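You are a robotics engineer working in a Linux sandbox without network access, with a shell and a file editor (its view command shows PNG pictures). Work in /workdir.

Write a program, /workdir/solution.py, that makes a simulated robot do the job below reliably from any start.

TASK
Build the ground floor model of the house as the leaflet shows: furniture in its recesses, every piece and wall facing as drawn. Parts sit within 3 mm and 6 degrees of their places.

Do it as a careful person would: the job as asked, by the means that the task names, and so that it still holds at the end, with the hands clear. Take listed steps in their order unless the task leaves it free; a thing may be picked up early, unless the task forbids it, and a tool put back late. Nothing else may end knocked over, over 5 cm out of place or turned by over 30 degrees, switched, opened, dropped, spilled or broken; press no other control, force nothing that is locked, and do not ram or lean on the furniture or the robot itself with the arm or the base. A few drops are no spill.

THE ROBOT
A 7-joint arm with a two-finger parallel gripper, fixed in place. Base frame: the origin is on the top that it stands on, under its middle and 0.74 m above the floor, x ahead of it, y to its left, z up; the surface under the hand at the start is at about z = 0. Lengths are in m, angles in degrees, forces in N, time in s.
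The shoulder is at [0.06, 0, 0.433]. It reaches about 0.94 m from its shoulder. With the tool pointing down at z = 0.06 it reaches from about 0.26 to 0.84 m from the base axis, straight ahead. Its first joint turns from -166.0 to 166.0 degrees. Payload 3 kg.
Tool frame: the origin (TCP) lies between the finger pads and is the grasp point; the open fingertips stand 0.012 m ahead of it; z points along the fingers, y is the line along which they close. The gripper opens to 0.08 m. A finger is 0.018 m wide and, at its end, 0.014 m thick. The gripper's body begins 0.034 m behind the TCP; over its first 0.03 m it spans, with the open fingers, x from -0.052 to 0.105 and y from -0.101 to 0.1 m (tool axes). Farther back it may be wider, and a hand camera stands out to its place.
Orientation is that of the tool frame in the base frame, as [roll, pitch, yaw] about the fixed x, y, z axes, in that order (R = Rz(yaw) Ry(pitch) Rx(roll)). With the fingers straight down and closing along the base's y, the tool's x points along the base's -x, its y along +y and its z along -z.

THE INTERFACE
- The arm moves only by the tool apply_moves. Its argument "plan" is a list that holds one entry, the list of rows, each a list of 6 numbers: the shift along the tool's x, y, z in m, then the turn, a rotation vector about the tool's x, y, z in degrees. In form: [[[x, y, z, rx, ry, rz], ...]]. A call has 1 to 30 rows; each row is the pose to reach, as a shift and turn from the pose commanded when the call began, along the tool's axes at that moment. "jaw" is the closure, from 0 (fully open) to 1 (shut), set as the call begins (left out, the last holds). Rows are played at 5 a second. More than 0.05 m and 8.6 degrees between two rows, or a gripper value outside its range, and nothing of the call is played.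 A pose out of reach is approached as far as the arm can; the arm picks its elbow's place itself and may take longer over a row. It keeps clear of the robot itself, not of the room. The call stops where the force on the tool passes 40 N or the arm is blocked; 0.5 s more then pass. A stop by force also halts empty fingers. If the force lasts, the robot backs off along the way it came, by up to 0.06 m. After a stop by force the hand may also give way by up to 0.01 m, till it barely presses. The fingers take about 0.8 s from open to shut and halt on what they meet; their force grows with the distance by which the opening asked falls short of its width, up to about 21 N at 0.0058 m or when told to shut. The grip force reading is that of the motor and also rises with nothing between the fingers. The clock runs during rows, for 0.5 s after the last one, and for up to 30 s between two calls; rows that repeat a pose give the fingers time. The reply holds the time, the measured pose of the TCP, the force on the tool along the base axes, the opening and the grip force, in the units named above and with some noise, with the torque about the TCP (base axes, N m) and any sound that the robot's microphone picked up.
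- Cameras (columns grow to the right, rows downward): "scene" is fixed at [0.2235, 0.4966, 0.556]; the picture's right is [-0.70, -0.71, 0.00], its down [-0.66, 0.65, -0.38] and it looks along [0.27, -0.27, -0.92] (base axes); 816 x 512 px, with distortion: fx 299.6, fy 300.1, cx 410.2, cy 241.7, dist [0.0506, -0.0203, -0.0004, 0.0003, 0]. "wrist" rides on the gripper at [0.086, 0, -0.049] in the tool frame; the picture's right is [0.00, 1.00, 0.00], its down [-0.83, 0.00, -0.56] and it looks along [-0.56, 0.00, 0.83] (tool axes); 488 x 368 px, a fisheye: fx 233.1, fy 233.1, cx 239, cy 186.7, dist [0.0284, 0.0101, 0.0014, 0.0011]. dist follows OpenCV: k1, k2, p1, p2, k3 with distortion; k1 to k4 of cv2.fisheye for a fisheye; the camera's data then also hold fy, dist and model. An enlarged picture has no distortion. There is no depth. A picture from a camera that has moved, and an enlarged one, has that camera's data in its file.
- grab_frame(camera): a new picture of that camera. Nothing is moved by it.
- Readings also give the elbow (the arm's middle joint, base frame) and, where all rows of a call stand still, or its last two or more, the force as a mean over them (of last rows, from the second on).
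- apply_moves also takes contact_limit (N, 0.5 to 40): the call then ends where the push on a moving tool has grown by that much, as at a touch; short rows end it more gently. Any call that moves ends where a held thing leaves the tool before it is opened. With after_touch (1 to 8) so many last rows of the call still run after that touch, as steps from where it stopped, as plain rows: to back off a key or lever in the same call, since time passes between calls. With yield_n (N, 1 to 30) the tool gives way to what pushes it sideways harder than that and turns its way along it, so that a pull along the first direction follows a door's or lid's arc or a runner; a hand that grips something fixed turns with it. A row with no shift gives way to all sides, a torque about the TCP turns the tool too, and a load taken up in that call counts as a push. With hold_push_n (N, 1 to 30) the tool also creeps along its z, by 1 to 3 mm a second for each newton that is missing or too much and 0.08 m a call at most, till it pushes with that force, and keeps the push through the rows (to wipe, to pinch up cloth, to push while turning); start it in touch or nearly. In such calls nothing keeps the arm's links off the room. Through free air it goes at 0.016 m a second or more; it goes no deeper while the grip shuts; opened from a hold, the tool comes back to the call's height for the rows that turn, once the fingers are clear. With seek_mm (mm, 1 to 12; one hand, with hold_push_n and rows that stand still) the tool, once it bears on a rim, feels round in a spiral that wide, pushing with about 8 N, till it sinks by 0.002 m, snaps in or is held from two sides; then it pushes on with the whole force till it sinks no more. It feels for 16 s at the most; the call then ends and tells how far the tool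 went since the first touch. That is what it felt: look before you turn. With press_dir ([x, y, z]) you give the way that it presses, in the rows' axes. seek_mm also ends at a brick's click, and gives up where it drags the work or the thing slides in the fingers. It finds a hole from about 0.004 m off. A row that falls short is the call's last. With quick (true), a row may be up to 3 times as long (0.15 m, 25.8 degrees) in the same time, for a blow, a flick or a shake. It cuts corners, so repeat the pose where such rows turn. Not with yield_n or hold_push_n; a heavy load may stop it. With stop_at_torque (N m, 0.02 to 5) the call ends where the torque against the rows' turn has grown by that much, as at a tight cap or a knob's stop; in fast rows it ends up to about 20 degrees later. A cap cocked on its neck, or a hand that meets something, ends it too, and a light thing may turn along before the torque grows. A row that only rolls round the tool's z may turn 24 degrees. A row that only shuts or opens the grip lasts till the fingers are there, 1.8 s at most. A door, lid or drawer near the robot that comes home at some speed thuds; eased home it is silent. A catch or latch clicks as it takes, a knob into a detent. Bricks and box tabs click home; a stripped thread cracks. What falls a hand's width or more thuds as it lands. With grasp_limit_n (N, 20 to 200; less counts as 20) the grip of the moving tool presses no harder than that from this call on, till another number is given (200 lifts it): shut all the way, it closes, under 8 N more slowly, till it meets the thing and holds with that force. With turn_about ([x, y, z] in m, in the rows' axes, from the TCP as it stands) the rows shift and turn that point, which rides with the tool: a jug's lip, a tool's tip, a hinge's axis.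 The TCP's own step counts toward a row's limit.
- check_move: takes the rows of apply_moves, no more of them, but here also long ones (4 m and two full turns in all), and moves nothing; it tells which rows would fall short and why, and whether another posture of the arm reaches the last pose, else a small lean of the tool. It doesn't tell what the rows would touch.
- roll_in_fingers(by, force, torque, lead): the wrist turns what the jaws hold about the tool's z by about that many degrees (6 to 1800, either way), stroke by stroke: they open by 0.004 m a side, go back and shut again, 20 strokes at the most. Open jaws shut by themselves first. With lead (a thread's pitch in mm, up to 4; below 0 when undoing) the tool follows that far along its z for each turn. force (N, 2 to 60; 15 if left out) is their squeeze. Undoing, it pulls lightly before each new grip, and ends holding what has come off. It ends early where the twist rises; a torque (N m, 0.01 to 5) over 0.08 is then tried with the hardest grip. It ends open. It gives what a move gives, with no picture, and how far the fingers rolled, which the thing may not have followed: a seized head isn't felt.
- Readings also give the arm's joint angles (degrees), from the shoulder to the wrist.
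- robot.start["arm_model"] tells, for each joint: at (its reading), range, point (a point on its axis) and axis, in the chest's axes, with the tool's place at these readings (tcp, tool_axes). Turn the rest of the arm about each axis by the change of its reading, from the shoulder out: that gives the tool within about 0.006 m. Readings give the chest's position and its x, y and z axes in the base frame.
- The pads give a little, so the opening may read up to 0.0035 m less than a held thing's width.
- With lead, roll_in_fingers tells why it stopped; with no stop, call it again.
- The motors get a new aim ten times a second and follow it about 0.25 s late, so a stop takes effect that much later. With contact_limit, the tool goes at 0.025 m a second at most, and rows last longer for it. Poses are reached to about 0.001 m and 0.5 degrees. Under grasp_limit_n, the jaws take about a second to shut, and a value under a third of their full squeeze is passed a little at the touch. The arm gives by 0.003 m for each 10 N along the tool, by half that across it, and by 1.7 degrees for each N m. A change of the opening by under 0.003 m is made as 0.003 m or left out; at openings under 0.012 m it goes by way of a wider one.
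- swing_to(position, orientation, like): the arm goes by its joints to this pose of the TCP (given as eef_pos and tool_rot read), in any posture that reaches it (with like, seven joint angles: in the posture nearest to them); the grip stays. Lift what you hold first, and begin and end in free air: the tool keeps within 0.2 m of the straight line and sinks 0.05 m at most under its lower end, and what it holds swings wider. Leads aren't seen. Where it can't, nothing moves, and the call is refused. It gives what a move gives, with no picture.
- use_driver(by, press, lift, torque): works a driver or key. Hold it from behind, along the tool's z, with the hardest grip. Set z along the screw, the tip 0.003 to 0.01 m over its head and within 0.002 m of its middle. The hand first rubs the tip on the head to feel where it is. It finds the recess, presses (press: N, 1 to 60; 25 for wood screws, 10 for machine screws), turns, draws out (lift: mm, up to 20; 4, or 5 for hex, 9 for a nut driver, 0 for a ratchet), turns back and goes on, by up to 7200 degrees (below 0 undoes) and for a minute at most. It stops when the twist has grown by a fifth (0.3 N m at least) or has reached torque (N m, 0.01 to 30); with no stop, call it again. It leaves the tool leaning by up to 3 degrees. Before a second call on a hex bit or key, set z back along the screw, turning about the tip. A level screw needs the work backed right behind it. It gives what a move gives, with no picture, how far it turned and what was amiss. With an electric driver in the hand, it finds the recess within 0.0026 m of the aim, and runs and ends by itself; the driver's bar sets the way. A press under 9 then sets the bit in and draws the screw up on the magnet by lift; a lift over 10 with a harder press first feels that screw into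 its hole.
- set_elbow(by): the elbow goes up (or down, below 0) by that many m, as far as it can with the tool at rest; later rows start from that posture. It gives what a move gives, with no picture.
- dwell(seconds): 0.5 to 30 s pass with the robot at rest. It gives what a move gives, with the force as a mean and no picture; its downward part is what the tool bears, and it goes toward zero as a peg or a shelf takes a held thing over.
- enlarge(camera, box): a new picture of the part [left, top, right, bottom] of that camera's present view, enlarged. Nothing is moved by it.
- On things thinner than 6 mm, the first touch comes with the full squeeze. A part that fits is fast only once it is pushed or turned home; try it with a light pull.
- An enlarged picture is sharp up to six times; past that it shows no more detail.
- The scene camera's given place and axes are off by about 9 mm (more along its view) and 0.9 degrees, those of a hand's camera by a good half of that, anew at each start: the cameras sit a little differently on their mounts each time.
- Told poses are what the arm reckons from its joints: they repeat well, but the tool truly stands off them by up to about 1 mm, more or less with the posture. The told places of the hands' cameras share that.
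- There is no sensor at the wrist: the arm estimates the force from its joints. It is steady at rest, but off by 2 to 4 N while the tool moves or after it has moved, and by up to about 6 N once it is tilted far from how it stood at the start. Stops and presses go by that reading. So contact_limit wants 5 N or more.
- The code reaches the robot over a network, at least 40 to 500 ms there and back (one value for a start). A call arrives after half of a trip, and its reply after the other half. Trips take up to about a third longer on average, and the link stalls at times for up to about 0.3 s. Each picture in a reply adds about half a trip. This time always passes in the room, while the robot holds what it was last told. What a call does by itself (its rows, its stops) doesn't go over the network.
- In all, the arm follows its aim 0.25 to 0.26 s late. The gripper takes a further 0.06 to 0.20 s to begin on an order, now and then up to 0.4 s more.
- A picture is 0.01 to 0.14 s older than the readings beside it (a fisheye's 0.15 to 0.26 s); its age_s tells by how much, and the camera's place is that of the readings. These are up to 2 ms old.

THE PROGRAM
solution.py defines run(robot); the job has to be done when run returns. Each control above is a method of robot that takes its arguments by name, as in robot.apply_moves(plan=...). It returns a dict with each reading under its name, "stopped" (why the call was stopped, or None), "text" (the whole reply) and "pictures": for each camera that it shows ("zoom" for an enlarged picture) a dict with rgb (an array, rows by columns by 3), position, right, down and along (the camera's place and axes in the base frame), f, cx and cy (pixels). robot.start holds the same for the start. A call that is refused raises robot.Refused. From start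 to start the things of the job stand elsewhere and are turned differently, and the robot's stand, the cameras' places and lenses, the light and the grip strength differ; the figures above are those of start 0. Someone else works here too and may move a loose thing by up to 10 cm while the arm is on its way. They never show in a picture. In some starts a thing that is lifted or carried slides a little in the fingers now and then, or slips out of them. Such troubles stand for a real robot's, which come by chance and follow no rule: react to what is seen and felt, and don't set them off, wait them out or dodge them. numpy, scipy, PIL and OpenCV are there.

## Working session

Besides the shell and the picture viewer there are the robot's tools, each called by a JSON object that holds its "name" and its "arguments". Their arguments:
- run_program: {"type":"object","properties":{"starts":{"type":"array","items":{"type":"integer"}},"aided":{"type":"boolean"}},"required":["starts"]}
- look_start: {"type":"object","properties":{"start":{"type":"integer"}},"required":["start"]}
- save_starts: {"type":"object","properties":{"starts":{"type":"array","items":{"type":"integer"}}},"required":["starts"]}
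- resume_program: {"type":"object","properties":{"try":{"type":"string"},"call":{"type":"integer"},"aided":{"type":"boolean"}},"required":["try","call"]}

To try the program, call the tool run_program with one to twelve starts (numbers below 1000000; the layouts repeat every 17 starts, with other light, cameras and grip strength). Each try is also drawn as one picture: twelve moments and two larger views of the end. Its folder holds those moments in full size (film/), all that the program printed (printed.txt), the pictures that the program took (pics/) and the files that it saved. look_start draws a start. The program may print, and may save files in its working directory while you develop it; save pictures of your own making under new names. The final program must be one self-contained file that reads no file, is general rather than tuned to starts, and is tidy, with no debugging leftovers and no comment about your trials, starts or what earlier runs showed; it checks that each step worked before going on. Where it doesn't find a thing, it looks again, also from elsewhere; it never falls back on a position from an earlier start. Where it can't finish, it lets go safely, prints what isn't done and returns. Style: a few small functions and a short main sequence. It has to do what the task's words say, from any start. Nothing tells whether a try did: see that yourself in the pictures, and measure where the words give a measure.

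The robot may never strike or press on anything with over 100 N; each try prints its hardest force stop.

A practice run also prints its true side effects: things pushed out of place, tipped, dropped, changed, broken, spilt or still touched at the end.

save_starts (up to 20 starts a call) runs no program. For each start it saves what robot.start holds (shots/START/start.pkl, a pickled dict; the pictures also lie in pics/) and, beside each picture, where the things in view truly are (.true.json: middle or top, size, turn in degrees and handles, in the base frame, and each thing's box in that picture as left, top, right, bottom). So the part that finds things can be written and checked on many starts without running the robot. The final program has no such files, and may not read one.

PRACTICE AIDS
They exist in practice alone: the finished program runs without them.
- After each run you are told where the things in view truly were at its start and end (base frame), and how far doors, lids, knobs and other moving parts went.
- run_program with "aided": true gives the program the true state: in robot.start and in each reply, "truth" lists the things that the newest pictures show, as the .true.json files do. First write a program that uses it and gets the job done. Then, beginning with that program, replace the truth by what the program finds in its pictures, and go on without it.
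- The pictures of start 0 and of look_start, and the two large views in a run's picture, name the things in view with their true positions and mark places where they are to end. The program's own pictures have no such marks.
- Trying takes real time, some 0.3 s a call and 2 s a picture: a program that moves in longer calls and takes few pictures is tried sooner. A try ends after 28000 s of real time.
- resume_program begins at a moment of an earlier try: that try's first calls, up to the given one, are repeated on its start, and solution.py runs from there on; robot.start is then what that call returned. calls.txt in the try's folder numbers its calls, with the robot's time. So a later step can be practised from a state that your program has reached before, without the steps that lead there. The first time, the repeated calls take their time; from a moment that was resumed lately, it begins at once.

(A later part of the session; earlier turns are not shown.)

```bash
cd /workdir && cat src/40_arm.py src/50_bench.py src/60_finding.py
```

```text
# ---------------------------------------------------------------- the arm

def reading(reply):
    T = frame(reply['eef_pos'])
    T[:3, :3] = Rotation.from_euler('xyz', reply['tool_rot'], degrees=True).as_matrix()
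    return T


class Arm:
    """Kinematics, clearance and moves. `pose` is the tool's pose, `load` the boxes of what it holds."""

    def __init__(self, robot):
        model = robot.start['arm_model']
        self.robot, self.rest, self.trim, self.lens = robot, reading(robot.start), np.eye(4), Lens()
        self.at, (self.least, self.most) = np.array(model['at']), np.array(model['range']).T
        self.points, self.axes = np.add(model['point'], robot.start['chest position']), unit(np.array(model['axis']))
        self.note(robot.start)

    def note(self, reply):
        self.reply, self.pose, self.joints = reply, reading(reply) @ self.trim, np.array(reply['joint angles'])
        self.opening = reply['grip_width']

    def links(self, joints):
        """Tool poses and the points and axes of the joints, for rows of joint angles."""
        T, points, axes = np.tile(np.eye(4), (len(joints), 1, 1)), [], []
        for point, axis, angle in zip(self.points, self.axes, (joints - self.at).T):
            points.append(T[:, :3, :3] @ point + T[:, :3, 3])
            axes.append(T[:, :3, :3] @ axis)
            T = T @ frame(point, np.outer(angle, axis)) @ frame(-point)
        return T @ self.rest, np.stack(points, 1), np.stack(axes, 1)

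    def solve(self, goals, seed=None):
        """Joint angles for these tool poses, elbow up, and how many degrees they keep from their limits."""
        if seed is None:
            seed = np.tile([0.0, 20, 0, 110, 0, 50, 0], (len(goals), 1))
            seed[:, 0] = np.degrees(np.arctan2(*(goals[:, :2, 3] - 0.2 * goals[:, :2, 2] - SHOULDER[:2]).T[::-1]))
            seed[:, 6] = (turn_of(inv(self.links(seed)[0]) @ goals)[:, 2] + 225) % 360 - 225
        joints = np.array(np.broadcast_to(seed, (len(goals), 7)))
        for round_ in range(24):
            T, points, axes = self.links(joints)
            miss = np.c_[goals[:, :3, 3] - T[:, :3, 3], 0.3 * np.radians(turn_of(goals @ inv(T)))]
            J = np.concatenate([np.cross(axes, T[:, None, :3, 3] - points), 0.3 * axes], 2)
            wish = np.radians(joints * [0, 0, -0.3, 0, 0, 0, 0]) * (round_ < 16)
            push = np.linalg.solve(np.swapaxes(J, 1, 2) @ J + 2e-4 * np.eye(6), (miss - np.einsum('nj,njk->nk', wish, J))[..., None])
            step = np.degrees(wish + (J @ push)[..., 0])
            joints += step / np.maximum(1, abs(step).max(1, keepdims=True) / 25)
            joints[:, :6] = np.clip(joints[:, :6], self.least[:6], self.most[:6])
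        spare = np.minimum(joints - self.least, self.most - joints) - [0, 0, 0, 24, 0, 0, 0] * (joints < 90)
        return joints, np.where(norm(miss, axis=1) < 0.5 * MM, spare.min(1), -99)

    def limbs(self, joints):
        """Boxes round the wrist and the forearm."""
        _, points, axes = self.links(joints)
        forearm = points[:, 4] - points[:, 3]
        B = np.stack([frame(points[:, 5]), frame(points[:, 4] - forearm * 0.6)], 1)
        B[:, 0, :3, :3] = np.stack([0.056 * axes[:, 6], 0.1 * axes[:, 5], 0.056 * np.cross(axes[:, 5], axes[:, 6])], 2)
        B[:, 1, :3, :3] = np.stack([0.4 * forearm, 0.08 * axes[:, 3], 0.07 * unit(np.cross(forearm, axes[:, 3]))], 2)
        return B

    def move(self, goals, step=0.04, **options):
        """Takes the tool through these poses in rows of `step`; tells whether it got there unstopped."""
        path = [self.pose]
        for goal in np.reshape(goals, (-1, 4, 4)):
            way = inv(path[-1]) @ goal
            count = int(max(norm(way[:3, 3]) / step, norm(turn_of(way)) / min(8, 400 * step))) + 1
            path += list(between(path[-1], goal, np.arange(1, count + 1) / count))
        path += path[-1:] * 3
        for first in range(0, len(path) - 1, 30):
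            rows = inv(path[first]) @ np.array(path[first + 1:first + 31])
            self.note(self.robot.apply_moves(plan=[np.c_[rows[:, :3, 3], turn_of(rows)].tolist()], **options))
            if self.reply['stopped'] or 'stopped in row' in self.reply['text']:
                return False
        return norm(self.pose[:3, 3] - path[-1][:3, 3]) < 0.005

    def grip(self, opening):
        jaw = float(np.clip(1 - opening / 0.08, 0, 1))
        self.note(self.robot.apply_moves(plan=[[[0.0] * 6] * 6], jaw=jaw))

    def settle_elbow(self, joints):
        """The arm picks its own posture on the way; brings it back to the planned one."""
        if abs(self.joints - joints).max() > 12:
            try:
                self.note(self.robot.swing_to(position=self.reply['eef_pos'], orientation=self.reply['tool_rot'],
                                              like=joints.tolist()))
                self.note(self.robot.dwell(seconds=0.5))
            except self.robot.Refused:
                pass

    def picture(self, points):
        """An enlarged picture of the hand camera that takes in these points."""
        wrist = self.robot.start['pictures']['wrist']
        Y = apply(inv(self.pose @ CAMERA @ self.lens.mount), points)
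        angle = np.arctan2(norm(Y[:, :2], axis=1), Y[:, 2])[:, None]
        u = unit(Y[:, :2]) * angle * (1 + wrist['dist'][0] * angle ** 2) * wrist['f'] + [wrist['cx'], wrist['cy']]
        size = np.array(wrist['rgb'].shape[1::-1])
        low = np.clip(u.min(0), 0, size - 60)
        high = np.clip(u.max(0), low + 60, size)
        zoom = self.robot.enlarge(camera='wrist', box=[int(v) for v in (*low, *high)])['pictures']['zoom']
        view = View(zoom, self.lens, self.opening)
        self.pose = view.told @ inv(CAMERA)
        self.trim = inv(reading(self.reply)) @ self.pose
        return view



# ---------------------------------------------------------------- the bench

class Bench:
    """The arm and what it knows of the things round it.

    `held` is the part in the hand and `hold` its pose in the tool frame; `placed` are the parts in the house;
    `views` are close pictures of parts that have not been touched since; `fallen` are parts that have slipped out;
    `failed` are, for each part, the grips with which a step did not work.
    """

    def __init__(self, robot):
        self.arm, self.poses, self.views, self.tries = Arm(robot), {}, {}, collections.Counter()
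        self.taken, self.placed, self.fallen, self.failed = set(), set(), set(), collections.defaultdict(list)
        self.held = self.hold = self.plan = None

    def forget(self, name):
        self.poses.pop(name, None)
        self.views.pop(name, None)
        self.placed.discard(name)

    def known(self, *but):
        return [(SHAPES[name], T) for name, T in self.poses.items() if name not in (*but, self.held)]

    def blocks(self, *but):
        """Boxes of all that can hide a thing, but for the named things."""
        load = [self.arm.pose @ self.hold @ SHAPES[self.held].boxes] if self.held and self.held not in but else []
        return np.concatenate([STAND, *load] + [T @ shape.boxes for shape, T in self.known(*but)])

    def obstacles(self, *but):
        """Boxes of all that is to be kept clear of, but for the named things and the held one."""
        found = [TABLE_TOP, STAND]
        for name, T in self.poses.items():
            if name == 'leaflet':
                found += [T @ BEHIND_LEAFLET, level(T) @ ROOM_WALL]
            elif name not in (*but, self.held):
                found.append(T @ (SHAPES[name].hull if name == 'base' or 'wall' in name else SHAPES[name].boxes))
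        return np.concatenate(found)

    def move_base(self, T):
        shift = T @ inv(self.poses.get('base', T))
        self.poses.update({name: shift @ self.poses[name] for name in self.placed & set(self.poses)}, base=T)

    def gaps(self, joints):
        """How far each piece of the arm and the hand, and the load, keep from everything at these joint angles."""
        hand = boxes(*HAND, *fingers(self.arm.opening))
        if self.held:
            hand = np.concatenate([hand, self.hold @ SHAPES[self.held].hull])
        pieces = np.concatenate([self.arm.links(joints)[0][:, None] @ hand, self.arm.limbs(joints)], 1)
        return clearance(pieces.reshape(-1, 1, 4, 4), self.obstacles()).reshape(len(joints), -1)

    def route(self, joints):
        """A clear way to these joint angles: straight in the joints, else higher up, else by detours."""
        arm = self.arm
        ends = np.array([arm.joints, joints])
        tools, end_gaps = arm.links(ends)[0], self.gaps(ends).min(0)
        for attempt, margin in enumerate(np.linspace(0.022, 0.005, 120)):
            shifts = RANDOM.uniform(-0.13, 0.13, (2, 3)) * (attempt > 3)
            shifts[:, 2] = np.maximum((0, 0.17, 0.24, 0.34 * (attempt > 16))[attempt % 4] - tools[:, 2, 3], 0)
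            over, spare = arm.solve(frame(shifts) @ tools, ends)
            stops = [ends[0], *over, ends[1]]
            way = np.vstack([np.linspace(a, b, int(abs(b - a).max() / 3.5) + 2)[1:] for a, b in zip(stops, stops[1:])
                             if abs(b - a).max() > 0.5] + [ends[1:]])
            if spare.min() > -1 and (self.gaps(way) >= np.minimum(margin, end_gaps - 0.002)).all():
                return way
        return None

    def travel(self, goal):
        """Takes the tool to this pose by a clear way; tells whether there is one."""
        joints, spare = self.arm.solve(goal[None])
        way = self.route(joints[0]) if spare[0] > 0 else None
        if way is None:
            return False
        if not self.arm.move([*self.arm.links(way)[0][:-1], goal], step=0.048):
            raise Trouble('the arm was stopped on its way')
        if self.gaps(joints).min() > 0.029:
            self.arm.settle_elbow(joints[0])
        return True

    def look(self, target, radius, distance, heading=None, steepness=60, at=None, unlike=()):
        """A picture of a ball round the target, from about this distance, heading and angle above the table.

        Views in which the thing `at` is hidden, or that are like the views `unlike`, are avoided.
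        """
        headings, slopes, lengths, aims, rolls = grid(
            np.arange(-180, 180, 15), np.arange(40, 91, 10), [1, 1.3, 1.7], [0, -18, 18], [0, -45, 45]).T
        eyes = frame(target) @ turned('z', headings + 90) @ turned('x', 90 + slopes) @ frame(np.outer(lengths, [0, 0, -distance]))
        goals = eyes @ turned('z', rolls) @ turned('x', aims) @ inv(CAMERA)
        cost = abs(slopes - steepness) * 1.5 + 60 * (lengths - 1) + abs(aims) / 2 + abs(rolls) / 2
        if heading is not None:
            cost += abs((headings - heading + 180) % 360 - 180)
        for view in unlike:
            cost += 500 * np.maximum(0, eyes[:, :3, 2] @ unit(target - view.eye) - 0.5) ** 2
        for batch in np.array_split(np.argsort(cost), 6):
            joints, spare = self.arm.solve(goals[batch])
            cost[batch] += abs(joints - self.arm.joints).max(1) / 8 + abs(joints[:, 4]) / 4
            batch = batch[(spare > 5) & (self.gaps(joints).min(1) > 0.025)]
            if at:
                points, others = apply(self.poses[at], SHAPES[at].corners), self.blocks(at)
                cost[batch] += [150 * hidden(eye, points, others).mean() for eye in eyes[batch, :3, 3]]
            for i in batch[np.argsort(cost[batch])][:8]:
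                if self.travel(goals[i]):
                    return self.arm.picture(target + radius * np.r_[eyes[i, :3, :2].T, -eyes[i, :3, :2].T])
        raise Trouble('there is no place to look from')


# ---------------------------------------------------------------- finding things

def spots(step):
    """Places on the table within the arm's reach."""
    places = grid(np.arange(-0.4, 1, step), np.arange(-0.9, 0.9, step), [0])
    reach = norm(places[:, :2] - SHOULDER[:2], axis=1)
    return places[(reach > 0.1) & (reach < 0.92)]


def bearing_of(place):
    return np.degrees(np.arctan2(*(place - SHOULDER)[1::-1]))


def overlook(bench, reach, bearing):
    """A picture from high up of the table round this place; places near the robot are seen from outside."""
    place = apply(turned('z', bearing), np.array([reach, 0, 0])) + SHOULDER * [1, 1, 0]
    return bench.look(place, 0.27, 0.5, bearing + 180 * (reach < 0.4), 60 if reach > 0.6 else 70)


def find_large(shape, views, known, lean=0):
    """The pose of a large thing that stands flat on the table, or None."""
    poses = combined(frame(spots(0.025)), turned('z', np.arange(0, 360, 10)), turned('x', lean))
    poses = search(shape, poses, views, known, (13, 13, 0, 0, 0, 5))[0]
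    blocks = np.concatenate([STAND] + [T @ other.boxes for other, T in known])
    guesses = [*poses[:4], *poses[0] @ frame(grid(np.arange(-0.04, 0.041, 0.008), [0], [0]))] if len(poses) else []
    fits = [fit(shape, T, views, blocks, (7, 5, 3, 2, 2), (10, 10, 2, 1, 0.3, 3)) for T in guesses]
    T, quality = max(fits, key=lambda found: found[1], default=(None, 0))
    return T if quality > 0.35 else None


def find_base(bench):
    first = bearing_of(bench.poses['base'][:3, 3]) if 'base' in bench.poses else 35
    for turn in (0, -30, 30, -70, 70, -110):
        view = overlook(bench, 0.45, first + turn)
        T = find_large(SHAPES['base'], [view], [])
        if T is not None:
            return bench.move_base(T)
    raise Trouble('the base is not to be seen')


def calibrate(bench, wide_views):
    """Finds the camera's true seat and colour cast, and the base's exact pose, from all round the base."""
    shape, lens, T = SHAPES['base'], bench.arm.lens, bench.poses['base']
    top, bearing = apply(T, shape.faces[shape.faces[:, 2] > 0.0179]), bearing_of(T[:3, 3])
    near = [bench.look(top.mean(0), 0.15, 0.28, bearing + turn, steepness)
            for turn, steepness in ((180, 70), (-90, 50), (0, 85), (90, 60))]
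    views, blocks = near + [view for view in wide_views if view.sees(top).mean() > 0.7], bench.blocks('base')
    for reaches in ((30, 20, 12, 7, 5, 3, 2), (7, 5, 3, 2, 2), (3, 2, 2)):
        guesses = T @ frame(grid(*[[0, -0.008, 0.008][:3 if reaches[0] > 10 else 1]] * 2, [0]))
        poses = [max((fit(shape, G, [view], blocks, reaches) for G in guesses), key=lambda found: found[1])[0] for view in views]
        T, misfit = lens.calibrate(views, np.array(poses))
    if misfit > 3:
        raise Trouble('the pictures of the base do not agree')
    bench.move_base(T)
    lens.cast = np.median(np.vstack([view.tones(view.pixels(top[view.sees(top, blocks), None]))[:, 0] for view in near]), 0)


def find_fixtures(bench, views):
    """Finds the leaflet and the boards, and with these the walls in their holders."""
    known = [(SHAPES[name], bench.poses[name]) for name in ('base', *bench.placed) if name in bench.poses]
    for name in ('leaflet', *RACKS):
        walls = tuple(wall for wall in RACKS.get(name, ()) if wall not in bench.taken)
        shape = rack(name, walls) if walls else SHAPES[name]
        T = find_large(shape, views, known, -27 if name == 'leaflet' else 0)
        if T is None:
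            raise Trouble(f'the {name} is not to be seen')
        known.append((shape, T))
        bench.poses.update({wall: T @ frame((0, RACKS[name][wall] * MM, 0.008)) for wall in walls}, **{name: T})


def settler(bench, name):
    """A function that lets poses of the part down on the table, the boards or the base; if it fell, also on other things."""
    shape, cell = SHAPES[name], 0.002
    feet = np.r_[shape.corners[(shape.corners @ sphere(40).T).argmax(0)], shape.edges[::len(shape.edges) // 12]]
    layers = [(np.unique(feet, axis=0), np.concatenate([bench.poses[flat] @ boxes(SHAPES[flat].blocks[0][1:]) for flat in (*RACKS, 'base')]))]
    if name in bench.fallen:
        layers.append((shape.edges[np.unique(shape.edges // 0.012, axis=0, return_index=True)[1]], bench.blocks(name, 'leaflet')[len(STAND):]))
    grounds = np.zeros((len(layers), 1000, 1000), 'f4')
    for ground, (_, blocks) in zip(grounds, layers):
        for corners in sorted(apply(blocks, CUBE), key=lambda corners: corners[:, 2].max()):
            cv2.fillConvexPoly(ground, cv2.convexHull(np.int32(corners[:, :2] / cell + 500)), corners[:, 2].max())

    def settle(poses):
        lifts = []
        for ground, (feet, _) in zip(grounds, layers):
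            points = apply(np.float32(poses), np.float32(feet))
            x, y = np.clip(points[..., :2] / cell + 500, 0, 999).astype(np.int16).T
            lifts.append((ground[y, x].T - points[..., 2]).max(1))
        higher = lifts[-1] > lifts[0] + 0.003
        poses = np.r_[poses, poses[higher]]
        poses[:, 2, 3] += np.r_[lifts[0], lifts[-1][higher]]
        return poses
    return settle


def attitudes(name):
    """The ways in which the part may be turned when it is at rest."""
    if 'wall' in name:
        return combined(turned('z', np.arange(0, 360, 10)), turned('x', [0, 45, 90, -45, -90]))
    return combined(turned('z', np.arange(0, 360, 20)), RESTS)


def twins(name, T):
    """The poses in which the part looks just as it does in this one."""
    return T @ turned('z', [0, 180] if name in SYMMETRIC else [0])


def recognise(bench, name, views):
    """How the part lies near its last pose: the pose, its score and the score of the next best reading."""
    shape, T, blocks = SHAPES[name], bench.poses[name], bench.blocks(name)
    turns = np.r_[frame(turn=[turn_of(T)]), attitudes(name), frame(turn=Rotation.random(800, 0).as_rotvec(degrees=True))]
    poses = combined(frame(apply(T, shape.middle) + grid(*[np.arange(-2, 3) * 0.007] * 2, [0])), turns, frame(-shape.middle))
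    found = search(shape, poses, views, bench.known(name), (4, 4, 0, 8, 8, 8), settler(bench, name), 40)[0]
    flips = [Q for Q in combined(turned('z', [0, 90, 180, 270]), RESTS) if abs(abs(Q[:3, :3]) @ shape.size - shape.size).max() < 0.006]
    any_way_up = 'wall' not in name or name in bench.fallen

    def judged(guesses):
        fits = [fit(shape, guess, views, blocks)[0] for guess in guesses]
        return [(pose, evidence(shape, pose, views, blocks) * (any_way_up or pose[2, 2] > -0.7)) for pose in fits]
    readings = judged([T, *found[:5]])
    readings += judged(max(readings, key=lambda r: r[1])[0] @ frame(shape.middle) @ np.array(flips) @ frame(-shape.middle))
    best, score = max(readings, key=lambda r: r[1])
    alike = twins(name, best)
    return alike[shape.gap(alike, T).argmin()], score, max([s for pose, s in readings if shape.gap(alike, pose).min() > 0.008], default=0)


def inspect(bench, name):
    """Looks at the part from several sides till it is plain how it lies; tells whether it is there at all."""
    shape, views = SHAPES[name], []
    radius = norm(shape.size) / 2 + 0.025
    for least, enough in ((0, 1), (0.15, 0.36), (0.2, 0.25), (0.2, 0.25), (0.2, 0.2)):
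        views.append(bench.look(apply(bench.poses[name], shape.middle), radius, max(0.2, 2 * radius), None, 55, name, views))
        if least:
            bench.poses[name], score, rival = recognise(bench, name, views)
            if score < least:
                bench.forget(name)
                return False
            if score > enough and rival < 0.92 * score:
                break
    bench.views[name] = views
    return True


def find_part(bench, name, views, places):
    """Searches those of the places where the pictures show edges of no known thing; tells whether the part is found."""
    shape, known, busy = SHAPES[name], bench.known(name), np.zeros(len(places))
    for view in views:
        clues, covered = view.clues(known)
        edginess = (clues[:8].sum(0) + 3 * ('wall' in name) * clues[8 + shape.tints[0]]) * ~covered
        edginess, u = cv2.blur(edginess, (21, 21)), np.float32(view.pixels(places + [0, 0, 0.02]))
        busy = np.maximum(busy, cv2.remap(edginess, u[None], None, cv2.INTER_NEAREST)[0])
    free = clearance(frame(places + [0, 0, 0.015])[:, None] @ boxes((-1, 1) * 3), STAND) > 0.005
    leaflet = apply(inv(bench.poses['leaflet']), places)
    places = places[(busy > 0.45) & free & ((leaflet[:, 1] < 0) | (abs(leaflet[:, 0]) > 0.25))]
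    for _ in range(3):
        poses = combined(frame(places), attitudes(name), frame(-shape.middle))
        if len(poses):
            bench.poses[name] = search(shape, poses, views, known, (6, 6, 0, 6, 6, 10), settler(bench, name))[0][0]
            places = places[norm((places - apply(bench.poses[name], shape.middle))[:, :2], axis=1) > 0.025]
            if inspect(bench, name):
                return True
    return False


def round_the_kit(bench, margin):
    """Places within this margin of the base and the boards."""
    places = spots(0.012)
    outside = [abs(apply(inv(bench.poses[name]), places)) - SHAPES[name].size / 2 for name in ('base', *RACKS)]
    return places[np.max(outside, 2).min(0) < margin]


def find_again(bench, name, place):
    """Searches round the place where the part was; tells whether it is found."""
    views, places, place = [], spots(0.012), place * [1, 1, 0]
    bench.forget(name)
    for _ in range(2):
        views.append(bench.look(place, 0.17, 0.36, None, 65, unlike=views))
    return find_part(bench, name, views, places[norm((places - place)[:, :2], axis=1) < 0.15])


def survey(bench):
    """Finds the base, the fixtures and the parts that are not accounted for."""
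    find_base(bench)
    bearing = bearing_of(bench.poses['base'][:3, 3])
    stations = (0.45, 10), (0.67, -30), (0.67, 0), (0.67, 30), (0.3, 55), (0.3, 0), (0.3, -55)
    views = [overlook(bench, reach, bearing + turn) for reach, turn in stations]
    find_fixtures(bench, views)
    calibrate(bench, views)
    find_fixtures(bench, views)
    missing = [name for name in SEARCH_ORDER if name not in bench.poses]
    for margin, stations in ((0.13, ()), (0.25, ((0.55, 45), (0.5, 20), (0.5, -20), (0.55, -45), (0.3, -25), (0.3, 25), (0.3, 85)))):
        views += [overlook(bench, reach, bearing + turn) for reach, turn in stations if missing]
        missing = [name for name in missing if not find_part(bench, name, views, round_the_kit(bench, margin))]
```

```bash
cd /workdir && cat src/70_gripping.py src/80_placing.py
```

```text
# ---------------------------------------------------------------- choosing a grip

UP, HOVER, SHUT, TIGHT = np.array([0, 0, 1.0]), 0.08, 0.002, 0.0007
Grip = collections.namedtuple('Grip', 'pose width opening area middle')
Plan = collections.namedtuple('Plan', 'cost grip goal final way_in way_up way_out', defaults=[np.inf] + [None] * 6)


def relief_of(shape, axis, start, end):
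    """A function that tells, for points, how far the shape's slice between start and end reaches both ways along the axis."""
    others, cell = [a for a in range(3) if a != axis], 0.5 * MM
    origin = shape.middle - shape.size / 2 - 0.06
    relief = np.full((2, *((shape.size[others] + 0.12) / cell).astype(int) + 2), -1.0)
    for low, high in zip(shape.low, shape.high):
        (u0, v0), (u1, v1) = (np.round((corner - origin)[others] / cell).astype(int) for corner in (low, high))
        if min(high[axis], end) > max(low[axis], start) + 1e-6:
            relief[:, u0:u1, v0:v1] = np.maximum(relief[:, u0:u1, v0:v1], [[[min(high[axis], end)]], [[-max(low[axis], start)]]])
    return lambda points: relief[(slice(None), *((points - origin)[..., others] / cell).astype(int).transpose(2, 0, 1))]


def grips_across(shape, axis, start=-1, end=1):
    """Grips that close along this axis on a slice of the shape, in batches. Their area is what both pads touch."""
    relief = relief_of(shape, axis, start, end)
    beside = relief_of(shape, axis, start - 0.016, start), relief_of(shape, axis, end, end + 0.016)
    finger = grid(np.arange(-10, 11, 2), [0], np.arange(-33, 14, 2)) * MM
    pad = (abs(finger[:, 0]) < 0.009) & (abs(finger[:, 2] - 0.002) < 0.01)
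    steps = np.select([shape.size < 0.01, shape.size > 0.15], [0.001, 0.006], 0.002)
    counts = ((shape.size / 2 + 0.012) / steps).astype(int) * (np.arange(3) != axis)
    places = shape.middle + grid(*[np.arange(-n, n + 1) for n in counts]) * steps
    for turn in frame(turn=[(0, 0, -90), (0, 0, 0), (90, 0, 0)][axis]) @ turned('y', np.arange(0, 360, 7.5)):
        points = places[:, None] + apply(turn, finger)
        faces = relief(points)
        outer = faces.max(2)
        touch = (faces > outer[..., None] - 1.2 * MM).all(0) & pad
        width, count = outer.sum(0), touch.sum(1)
        fine = (width > 0.004) & (width < 0.07) & (count >= 5)
        fine[fine] = np.max([other(points[fine])[0] for other in beside], (0, 2)) < -0.5
        poses, middles = frame(places[fine]) @ turn, (points * touch[..., None]).sum(1)[fine] / count[fine, None]
        poses[:, axis, 3] = middles[:, axis] = (outer[0] - outer[1])[fine] / 2
        for roll in turned('z', [0, 180]):
            yield Grip(poses @ roll, width[fine], width[fine] + 0.007, count[fine] * 4 * MM ** 2, middles)


@functools.lru_cache(2)
def grips_of(name):
    """Grips across the whole part and, on a wall, with a finger in a door or window; these can stand a fallen wall up."""
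    shape = SHAPES[name]
    openings = [np.multiply(span, MM) for colour, *span in shape.blocks if not colour and span[1] - span[0] > 20]
    jambs = [-1, *[x for span in openings for x in span[:2]], 1]
    slices = {(axis, -1, 1) for axis in range(3)} | {(0, *pair) for pair in zip(jambs[::2], jambs[1::2])}
    slices |= {cut for span in openings for cut in ((2, -1, span[4]), (2, span[5], 1))}
    return Grip(*map(np.concatenate, zip(*[part for cut in sorted(slices) for part in grips_across(shape, *cut)])))


def skewed(grips, T):
    """Grips that come in askew, so that the part at T turns on the table as the fingers close."""
    skew = RANDOM.choice([-45, -35, -25, -15, 15, 25, 35, 45], len(grips.width))
    opening = (grips.width + 0.018 * np.sin(np.radians(abs(skew)))) / np.cos(np.radians(skew)) + 0.009
    poses = frame(grips.middle, np.outer(skew, T[2, :3])) @ frame(-grips.middle) @ grips.pose
    skewed_grips = Grip(poses, grips.width, np.ceil(opening * 500) / 500, grips.area * 10 / abs(skew), grips.middle)
    return Grip(*(values[opening < 0.078] for values in skewed_grips))


def hands_at(tools, openings):
    hands = {opening: boxes(*HAND, *fingers(opening)) for opening in set(openings)}
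    return tools[:, None] @ np.reshape([hands[opening] for opening in openings], (-1, len(HAND) + 6, 4, 4))


def posture_cost(bench, tools, obstacles):
    """How strained the arm is with the tool in these poses; infinite where it can't be there."""
    joints, spare = bench.arm.solve(tools)
    clear = clearance(bench.arm.limbs(joints), obstacles, 0.007) > 0.006
    return np.where(clear & (spare > 3), 15 / np.maximum(spare, 3) + abs(joints[:, 4]) / 40, np.inf)


def awkwardness(bench, name, tools, openings):
    """A cost for having the open hand round the part in these poses."""
    obstacles, cost = bench.obstacles(name), np.full(len(tools), np.inf)
    gaps = clearance(hands_at(tools, openings), obstacles, 0.006)
    fine = gaps > TIGHT
    if fine.any():
        cost[fine] = 0.012 / gaps[fine] - 2 + posture_cost(bench, tools[fine], obstacles)
    return cost


def free_way(bench, name, T, grip, loaded):
    """The best straight way from this grip on the part at T into free air, with the part or without; or None."""
    tool, part, others = T @ grip.pose, T @ SHAPES[name].boxes, bench.obstacles(name)
    usual = UP if loaded else -tool[:3, 2]
    for ways in (usual[None], WAYS[WAYS[:, 2] > 0.25]):
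        shifts = frame(ways[:, None] * np.array([[6], [14], [24], [36], [50]]) * MM).reshape(-1, 1, 4, 4)
        gaps = clearance(shifts @ hands_at(tool[None], [grip.opening]), others if loaded else np.r_[others, part], 0.006)
        if loaded:
            gaps = np.minimum(gaps, clearance(shifts @ part, others, 0.006) - clearance(part[None], others, 0) + 0.003)
        gaps = gaps.reshape(len(ways), -1).min(1)
        cost = 4 * norm(ways - usual, axis=1) + 0.012 / np.maximum(gaps, MM) + posture_cost(bench, frame(ways * 0.05) @ tool, others)
        cost[gaps < TIGHT] = np.inf
        if np.isfinite(cost.min()):
            return ways[cost.argmin()] * 0.05
    return None


def grip_costs(shape, grips, T, goal, final):
    """A cost for each grip by how firm it is and how far it leans; infinite if it would take the hand into the table."""
    tools = [pose @ grips.pose for pose in (T, goal)]
    taking, leaving = np.degrees(np.arccos(np.clip([-tool[:, 2, 2] for tool in tools], -1, 1)))
    hand = boxes(*HAND, *fingers(0.01))[:, :3].transpose(1, 0, 2).reshape(3, -1)
    heights = [(tool[:, 2, :3] @ hand).reshape(len(tool), -1, 4) for tool in tools]
    lowest = np.min([tool[:, 2, 3] + (h[..., 3] - abs(h[..., :3]).sum(2)).min(1) for tool, h in zip(tools, heights)], 0)
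    lever = norm(((grips.middle - shape.middle) @ goal[:3, :3].T)[:, :2], axis=1)
    reach = (shape.middle - grips.pose[:, :3, 3]) * grips.pose[:, :3, 0] + abs(grips.pose[:, :3, 0]) * shape.size / 2
    unseen = np.maximum(0, reach.sum(1) - CAMERA[0, 3])
    firmness = 400 * MM ** 2 / grips.area + norm(grips.middle - grips.pose[:, :3, 3], axis=1) / 0.004 + lever / 0.01
    low = ((shape.middle - grips.pose[:, :3, 3]) @ goal[:3, :3].T)[:, 2] / 0.03
    lean = (taking / 30) ** 2 + (leaving / 8 + (leaving / 30) ** 2 + unseen / 0.004 if final else 5 + (leaving / 40) ** 2)
    firmness += 3 * final * np.maximum(firmness - 10, 0)
    return np.where((np.maximum(taking, leaving) < 80) & (lowest > 0.5 * MM), firmness + low + lean, np.inf)


def best_plan(bench, name, T, grips, goals, final=False, best=Plan()):
    """Improves on the best plan so far for the part at T. The goals are all at one height and the same way up."""
    shape = SHAPES[name]
    if not len(goals) or best.cost < 3:
        return best
    cost = np.concatenate([grip_costs(shape, Grip(*(values[i:i + 20000] for values in grips)), T, goals[0], final)
                           for i in range(0, len(grips.width), 20000)])
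    cost += RANDOM.uniform(0, 0.01 + bench.tries[name] / 4, len(cost))
    for pose in bench.failed[name]:
        cost += 4 * ((grips.pose[:, :3, :3] * pose[:3, :3]).sum((1, 2)) > 1 + 2 * np.cos(np.radians(12)))
    order = np.argsort(cost)
    for batch in np.array_split(order, len(order) // 400 + 1):
        batch = batch[cost[batch] < best.cost - 1]
        if not len(batch):
            break
        gaps = clearance(hands_at(grips.pose[batch], grips.opening[batch] + 0.003), shape.boxes, 0.004)
        batch, gaps = batch[gaps > TIGHT], gaps[gaps > TIGHT]
        taking = cost[batch] + 0.012 / gaps - 3 + awkwardness(bench, name, T @ grips.pose[batch], grips.opening[batch])
        kept = np.argsort(taking)[:min((taking < best.cost).sum(), 800 // len(goals))]
        batch, taking = batch[kept], taking[kept]
        total = np.array([taking + awkwardness(bench, name, goal @ grips.pose[batch], grips.opening[batch]) for goal in goals])
        for i in np.argsort(total.min(0))[:12]:
            if total[:, i].min() < best.cost:
                grip, goal = Grip(*(values[batch[i]] for values in grips)), goals[total[:, i].argmin()]
                ways = [free_way(bench, name, pose, grip, loaded) for pose, loaded in ((T, False), (T, True), (goal, False))]
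                if all(way is not None for way in ways) and bench.arm.solve(raised(goal @ grip.pose, HOVER)[None])[1] > 2:
                    best = Plan(total[:, i].min(), grip, inv(bench.poses['base']) @ goal, final, *ways)
    return best


def parking_places(bench, name, rest):
    """Poses of the part on the open table, resting this way up: for each of twelve headings, the roomiest at an easy reach."""
    shape, leaflet, others, found = SHAPES[name], level(bench.poses['leaflet']), bench.obstacles(name)[1:], []
    places = leaflet @ frame(grid(np.arange(-0.4, 0.41, 0.04), np.arange(-TABLE_DEPTH, -0.1, 0.02), [0]))
    strain = abs(norm(places[:, :2, 3] - SHOULDER[:2], axis=1) - 0.46)
    for turn in turned('z', np.arange(0, 360, 30)) @ rest @ frame(-shape.middle):
        corners = apply(places @ turn @ shape.hull, CUBE)
        poses = raised(places @ turn, -corners[..., 2].min())
        room = np.minimum(clearance(poses[:, None] @ shape.hull, others, 0.12), 2 * (apply(inv(leaflet), corners)[..., 1].min(1) + TABLE_DEPTH))
        best = (strain - 3 * room).argmin()
        found += [poses[best]] * (room[best] > 0.035).item()
    return np.array(found)


def plan_for(bench, name):
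    """How to bring the part to its place in the house, or else to a spot from where it gets on better."""
    grips, T, upright = grips_of(name), bench.poses[name], parking_places(bench, name, RESTS[0])
    places, sides = twins(name, bench.poses['base'] @ PLACES[name]), RESTS[1:5]
    if 'wall' in name:
        places, sides = places[:1], sides[:2]
    best = best_plan(bench, name, T, grips, places, True)
    stages = [(RESTS[0], (places, True, Plan(best.cost - 7))), *[(side, (upright,)) for side in sides]]
    for rest, onward in stages + [(side, None) for side in sides if name in bench.fallen]:
        goals = [goal for goal in parking_places(bench, name, rest) if not onward or best_plan(bench, name, goal, grips, *onward).grip]
        for choice in (grips,) if 'wall' in name else (grips, skewed(grips, T)):
            best = best_plan(bench, name, T, choice, goals, False, best)
        if best.grip:
            break
    return best


def plan_to_park(bench):
    """Changes the plan, so that the held part is set upright on the table."""
    grip, goals = bench.plan.grip, parking_places(bench, bench.held, RESTS[0])
    if not len(goals):
        raise Trouble('there is no room to set it down')
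    goal = goals[awkwardness(bench, bench.held, goals @ grip.pose, [grip.opening] * len(goals)).argmin()]
    bench.plan = bench.plan._replace(goal=inv(bench.poses['base']) @ goal, final=False, way_out=-0.05 * (goal @ grip.pose)[:3, 2])


# ---------------------------------------------------------------- taking and placing

def close_up(bench, name, *poses):
    """A picture, from where the hand is, of the part in these poses."""
    shape = SHAPES[name]
    return bench.arm.picture(apply(np.array(poses) @ shape.hull[0], CUBE * (1 + 0.03 / shape.size)).reshape(-1, 3))


def approach(bench, name):
    """Brings the hand, opened as wide as is safe, before the part and measures its pose once more."""
    shape, grip, T, views = SHAPES[name], bench.plan.grip, bench.poses[name], bench.views.pop(name)
    openings, way = np.minimum(grip.opening + np.array([0.01, 0.005, 0]), 0.08), np.outer(np.linspace(0, 1, 8), bench.plan.way_in)
    gaps = [clearance(hands_at(frame(way) @ T @ grip.pose, [opening] * len(way)), np.r_[bench.obstacles(name)[1:], T @ shape.boxes], 0.004).min()
            for opening in openings]
    bench.arm.grip(openings[(gaps > np.max(gaps) - 1e-5).argmax()])
    if not bench.travel(frame(bench.plan.way_in) @ T @ grip.pose):
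        raise Trouble('there is no way to it')
    view, blocks = close_up(bench, name, T), bench.blocks(name)
    seen, quality = fit(shape, T, [view], blocks, (14, 10, 7, 5, 3, 2), (2, 2, 2, 2, 2, 2))
    due, found = apply(np.array([T, seen]), grip.middle[None])[:, 0] - view.eye
    in_view = len(view.edges(shape, T, blocks)[0]) > 0.15 * len(shape.edges)
    if in_view and (quality < 0.25 or norm(np.cross(unit(due), found)) > 0.004):
        raise Trouble('it has moved')
    bench.poses[name] = fit(shape, T, [view, *views], blocks, (7, 5, 3, 2), (1, 1, 1, 1, 1, 1))[0]


def lift(bench):
    """Lifts the held part clear; if it does not come free, sets it back."""
    arm, start, way = bench.arm, bench.arm.pose, bench.plan.way_up
    arm.move([raised(start, 0.011 if 'wall' in bench.held else 0.003), frame(way) @ start], step=0.008)
    if arm.opening < SHUT:
        raise Trouble('the hand is empty')
    if arm.pose[2, 3] < start[2, 3] + way[2] / 2:
        arm.move(start, step=0.005, contact_limit=6)
        bench.held = None


def take(bench, name):
    """Grips the part as planned and lifts it."""
    approach(bench, name)
    arm, grip, before, opening = bench.arm, bench.plan.grip, bench.arm.pose, bench.arm.opening
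    arm.move(bench.poses[name] @ grip.pose, step=0.005, contact_limit=8)
    off = inv(bench.poses[name] @ grip.pose) @ arm.pose
    if norm(off[:3, 3]) < 0.003:
        arm.grip(0)
        bench.taken.add(name)
        if abs(arm.opening - grip.width) < 0.0045:
            bench.held, bench.hold = name, inv(grip.pose @ frame(off[:3, 3] * [1, 0, 1], turn_of(off) * [0, 1, 0]))
            lift(bench)
    if not bench.held:
        arm.grip(opening)
        arm.move(before, step=0.008)
        raise Trouble('it could not be picked up')


def sight(bench):
    """Measures, in one picture, how the part sits in the fingers and, if it is to go into the house, where the base is."""
    arm, name, shape, final = bench.arm, bench.held, SHAPES[bench.held], bench.plan.final
    if arm.opening < SHUT:
        raise Trouble('the hand is empty')
    view, blocks = close_up(bench, name, arm.pose @ bench.hold, bench.poses['base'] @ bench.plan.goal), bench.blocks(name)
    give = np.r_[1, 1, 1, np.where(abs(bench.hold[1, :3]) > 0.7, 1, 0.3)]
    T, quality = fit(shape, arm.pose @ bench.hold, [view], blocks, (14, 10, 7, 5, 3, 2, 2), give)
    if quality < 0.45:
        slides = combined(frame(grid([-0.005, 0, 0.005], [0], [0, 0.005, 0.01])), turned('y', np.arange(-24, 25, 8)))
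        T, quality = max((fit(shape, G, [view], blocks, (14, 10, 7, 5, 3, 2, 2), 3 * give) for G in arm.pose @ slides @ bench.hold),
                         key=lambda found: found[1])
    if quality > 0.25:
        bench.hold = inv(arm.pose) @ T
    elif final:
        raise Trouble('it has slid in the fingers')
    if final:
        T, quality = fit(SHAPES['base'], level(bench.poses['base']), [view], bench.blocks('base'), (10, 7, 5, 3, 2, 2), (3, 3, 0.1, 0.02, 0.02, 1))
        if quality < 0.2:
            raise Trouble('the base has moved')
        bench.move_base(T)


def over_goal(bench, height, lean=0):
    """The tool's pose that has the held part this high over its goal, with one end lowered by this angle."""
    return raised(bench.poses['base'] @ bench.plan.goal @ turned('y', lean), height) @ inv(bench.hold)


def come_down(bench, goal):
    if not bench.arm.move(goal, step=0.005, contact_limit=7):
        raise Trouble('it met something on the way down')


def steer(bench, goal, point):
    """Comes down to this pose, again if need be, till that point of the held part is right over its mark."""
    arm, tip = bench.arm, apply(bench.hold, point)
    come_down(bench, raised(goal, 0.002))
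    for allowed in (0.3, 0.35, 0.4, 0.5):
        way = frame(apply(goal, tip) - apply(arm.pose, tip))
        arm.move([raised(way @ arm.pose, 0.003), way @ arm.pose])
        if norm((apply(goal, tip) - apply(arm.pose, tip))[:2]) < allowed * MM:
            return


def insert(bench):
    """Lowers the held part till it is seated; where it stays on the rim, again a little to the side.

    A long wall goes in end first, so that its groove guides the rest.
    """
    arm, name = bench.arm, bench.held
    depth = 0.028 if name in RACKS['cross board'] else SHAPES['base'].size[2] - PLACES[name][2, 3]
    end = np.sign((inv(bench.hold) @ CAMERA)[0, 3]) * (name in RACKS['long board'])
    lean, foot, dip = 1.5 * end, np.array([0.113 * end, 0, 0]), 0.003 * abs(end)
    for x, y in ((0, 0), (1, 0), (-1, 0), (0, 1), (0, -1), (1, 1), (-1, -1), (1, -1), (-1, 1), (2, 0), (-2, 0)):
        come_down(bench, over_goal(bench, depth + dip + 0.005, lean))
        sight(bench)
        aside = frame((bench.poses['base'] @ bench.plan.goal)[:3, :2] @ [x, y] * 0.9 * MM)
        steer(bench, aside @ over_goal(bench, depth + dip + 0.002, lean), foot)
        leaning = raised(arm.pose, over_goal(bench, dip + depth / 2, lean)[2, 3] - arm.pose[2, 3])
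        straight = raised(leaning @ bench.hold @ turned('y', -lean), -dip) @ inv(bench.hold)
        arm.move([leaning, straight, raised(straight, -depth / 2 - 0.002)], step=0.0015, contact_limit=6)
        if arm.pose[2, 3] < over_goal(bench, min(0.7 * depth, 0.0033))[2, 3]:
            return
        arm.move(raised(arm.pose, 0.008), step=0.004)
    raise Trouble('it does not go in')


def set_down(bench):
    """Lowers the held part till it bears on the table."""
    if bench.arm.move(over_goal(bench, 0.015), step=0.005, contact_limit=7):
        sight(bench)
        bench.arm.move([over_goal(bench, 0.006), over_goal(bench, -0.006)], step=0.0015, contact_limit=6)


def put(bench):
    """Brings the held part to its goal, lets go and draws back."""
    arm, plan = bench.arm, bench.plan
    if not bench.travel(over_goal(bench, HOVER)):
        raise Trouble('there is no way to its place')
    sight(bench)
    (insert if plan.final else set_down)(bench)
    if arm.opening < SHUT:
        raise Trouble('the hand is empty')
    bench.fallen.discard(bench.held)
    bench.poses[bench.held], bench.held = bench.poses['base'] @ plan.goal, None
    arm.grip(max(plan.grip.opening, arm.opening + 0.007))
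    arm.move([frame(plan.way_out * share) @ arm.pose for share in (0.1, 0.2, 0.3, 0.4, 0.7, 1)])


def is_seated(bench, name, views):
    """Whether these pictures show the part in its place; if so, it counts as placed."""
    shape, T = SHAPES[name], bench.poses[name]
    bench.placed.discard(name)
    if norm(T[:3, 3] - (bench.poses['base'] @ PLACES[name])[:3, 3]) > 0.02:
        return False
    base = fit(SHAPES['base'], bench.poses['base'], views, bench.blocks('base'), (7, 5, 3, 2, 2), (3, 3, 0.5, 0.1, 0.1, 1))[0]
    T, quality = fit(shape, T, views, bench.blocks(name), (10, 7, 5, 3, 2, 2), (2, 2, 2, 2, 2, 2))
    off = inv(twins(name, base @ PLACES[name])) @ T
    if quality > 0.3 and ((norm(off[:, :3, 3], axis=1) < 0.0025) & (norm(turn_of(off), axis=1) < 3)).any():
        bench.poses[name] = bench.poses['base'] @ PLACES[name]
        bench.views.pop(name, None)
        bench.placed.add(name)
    return name in bench.placed
```

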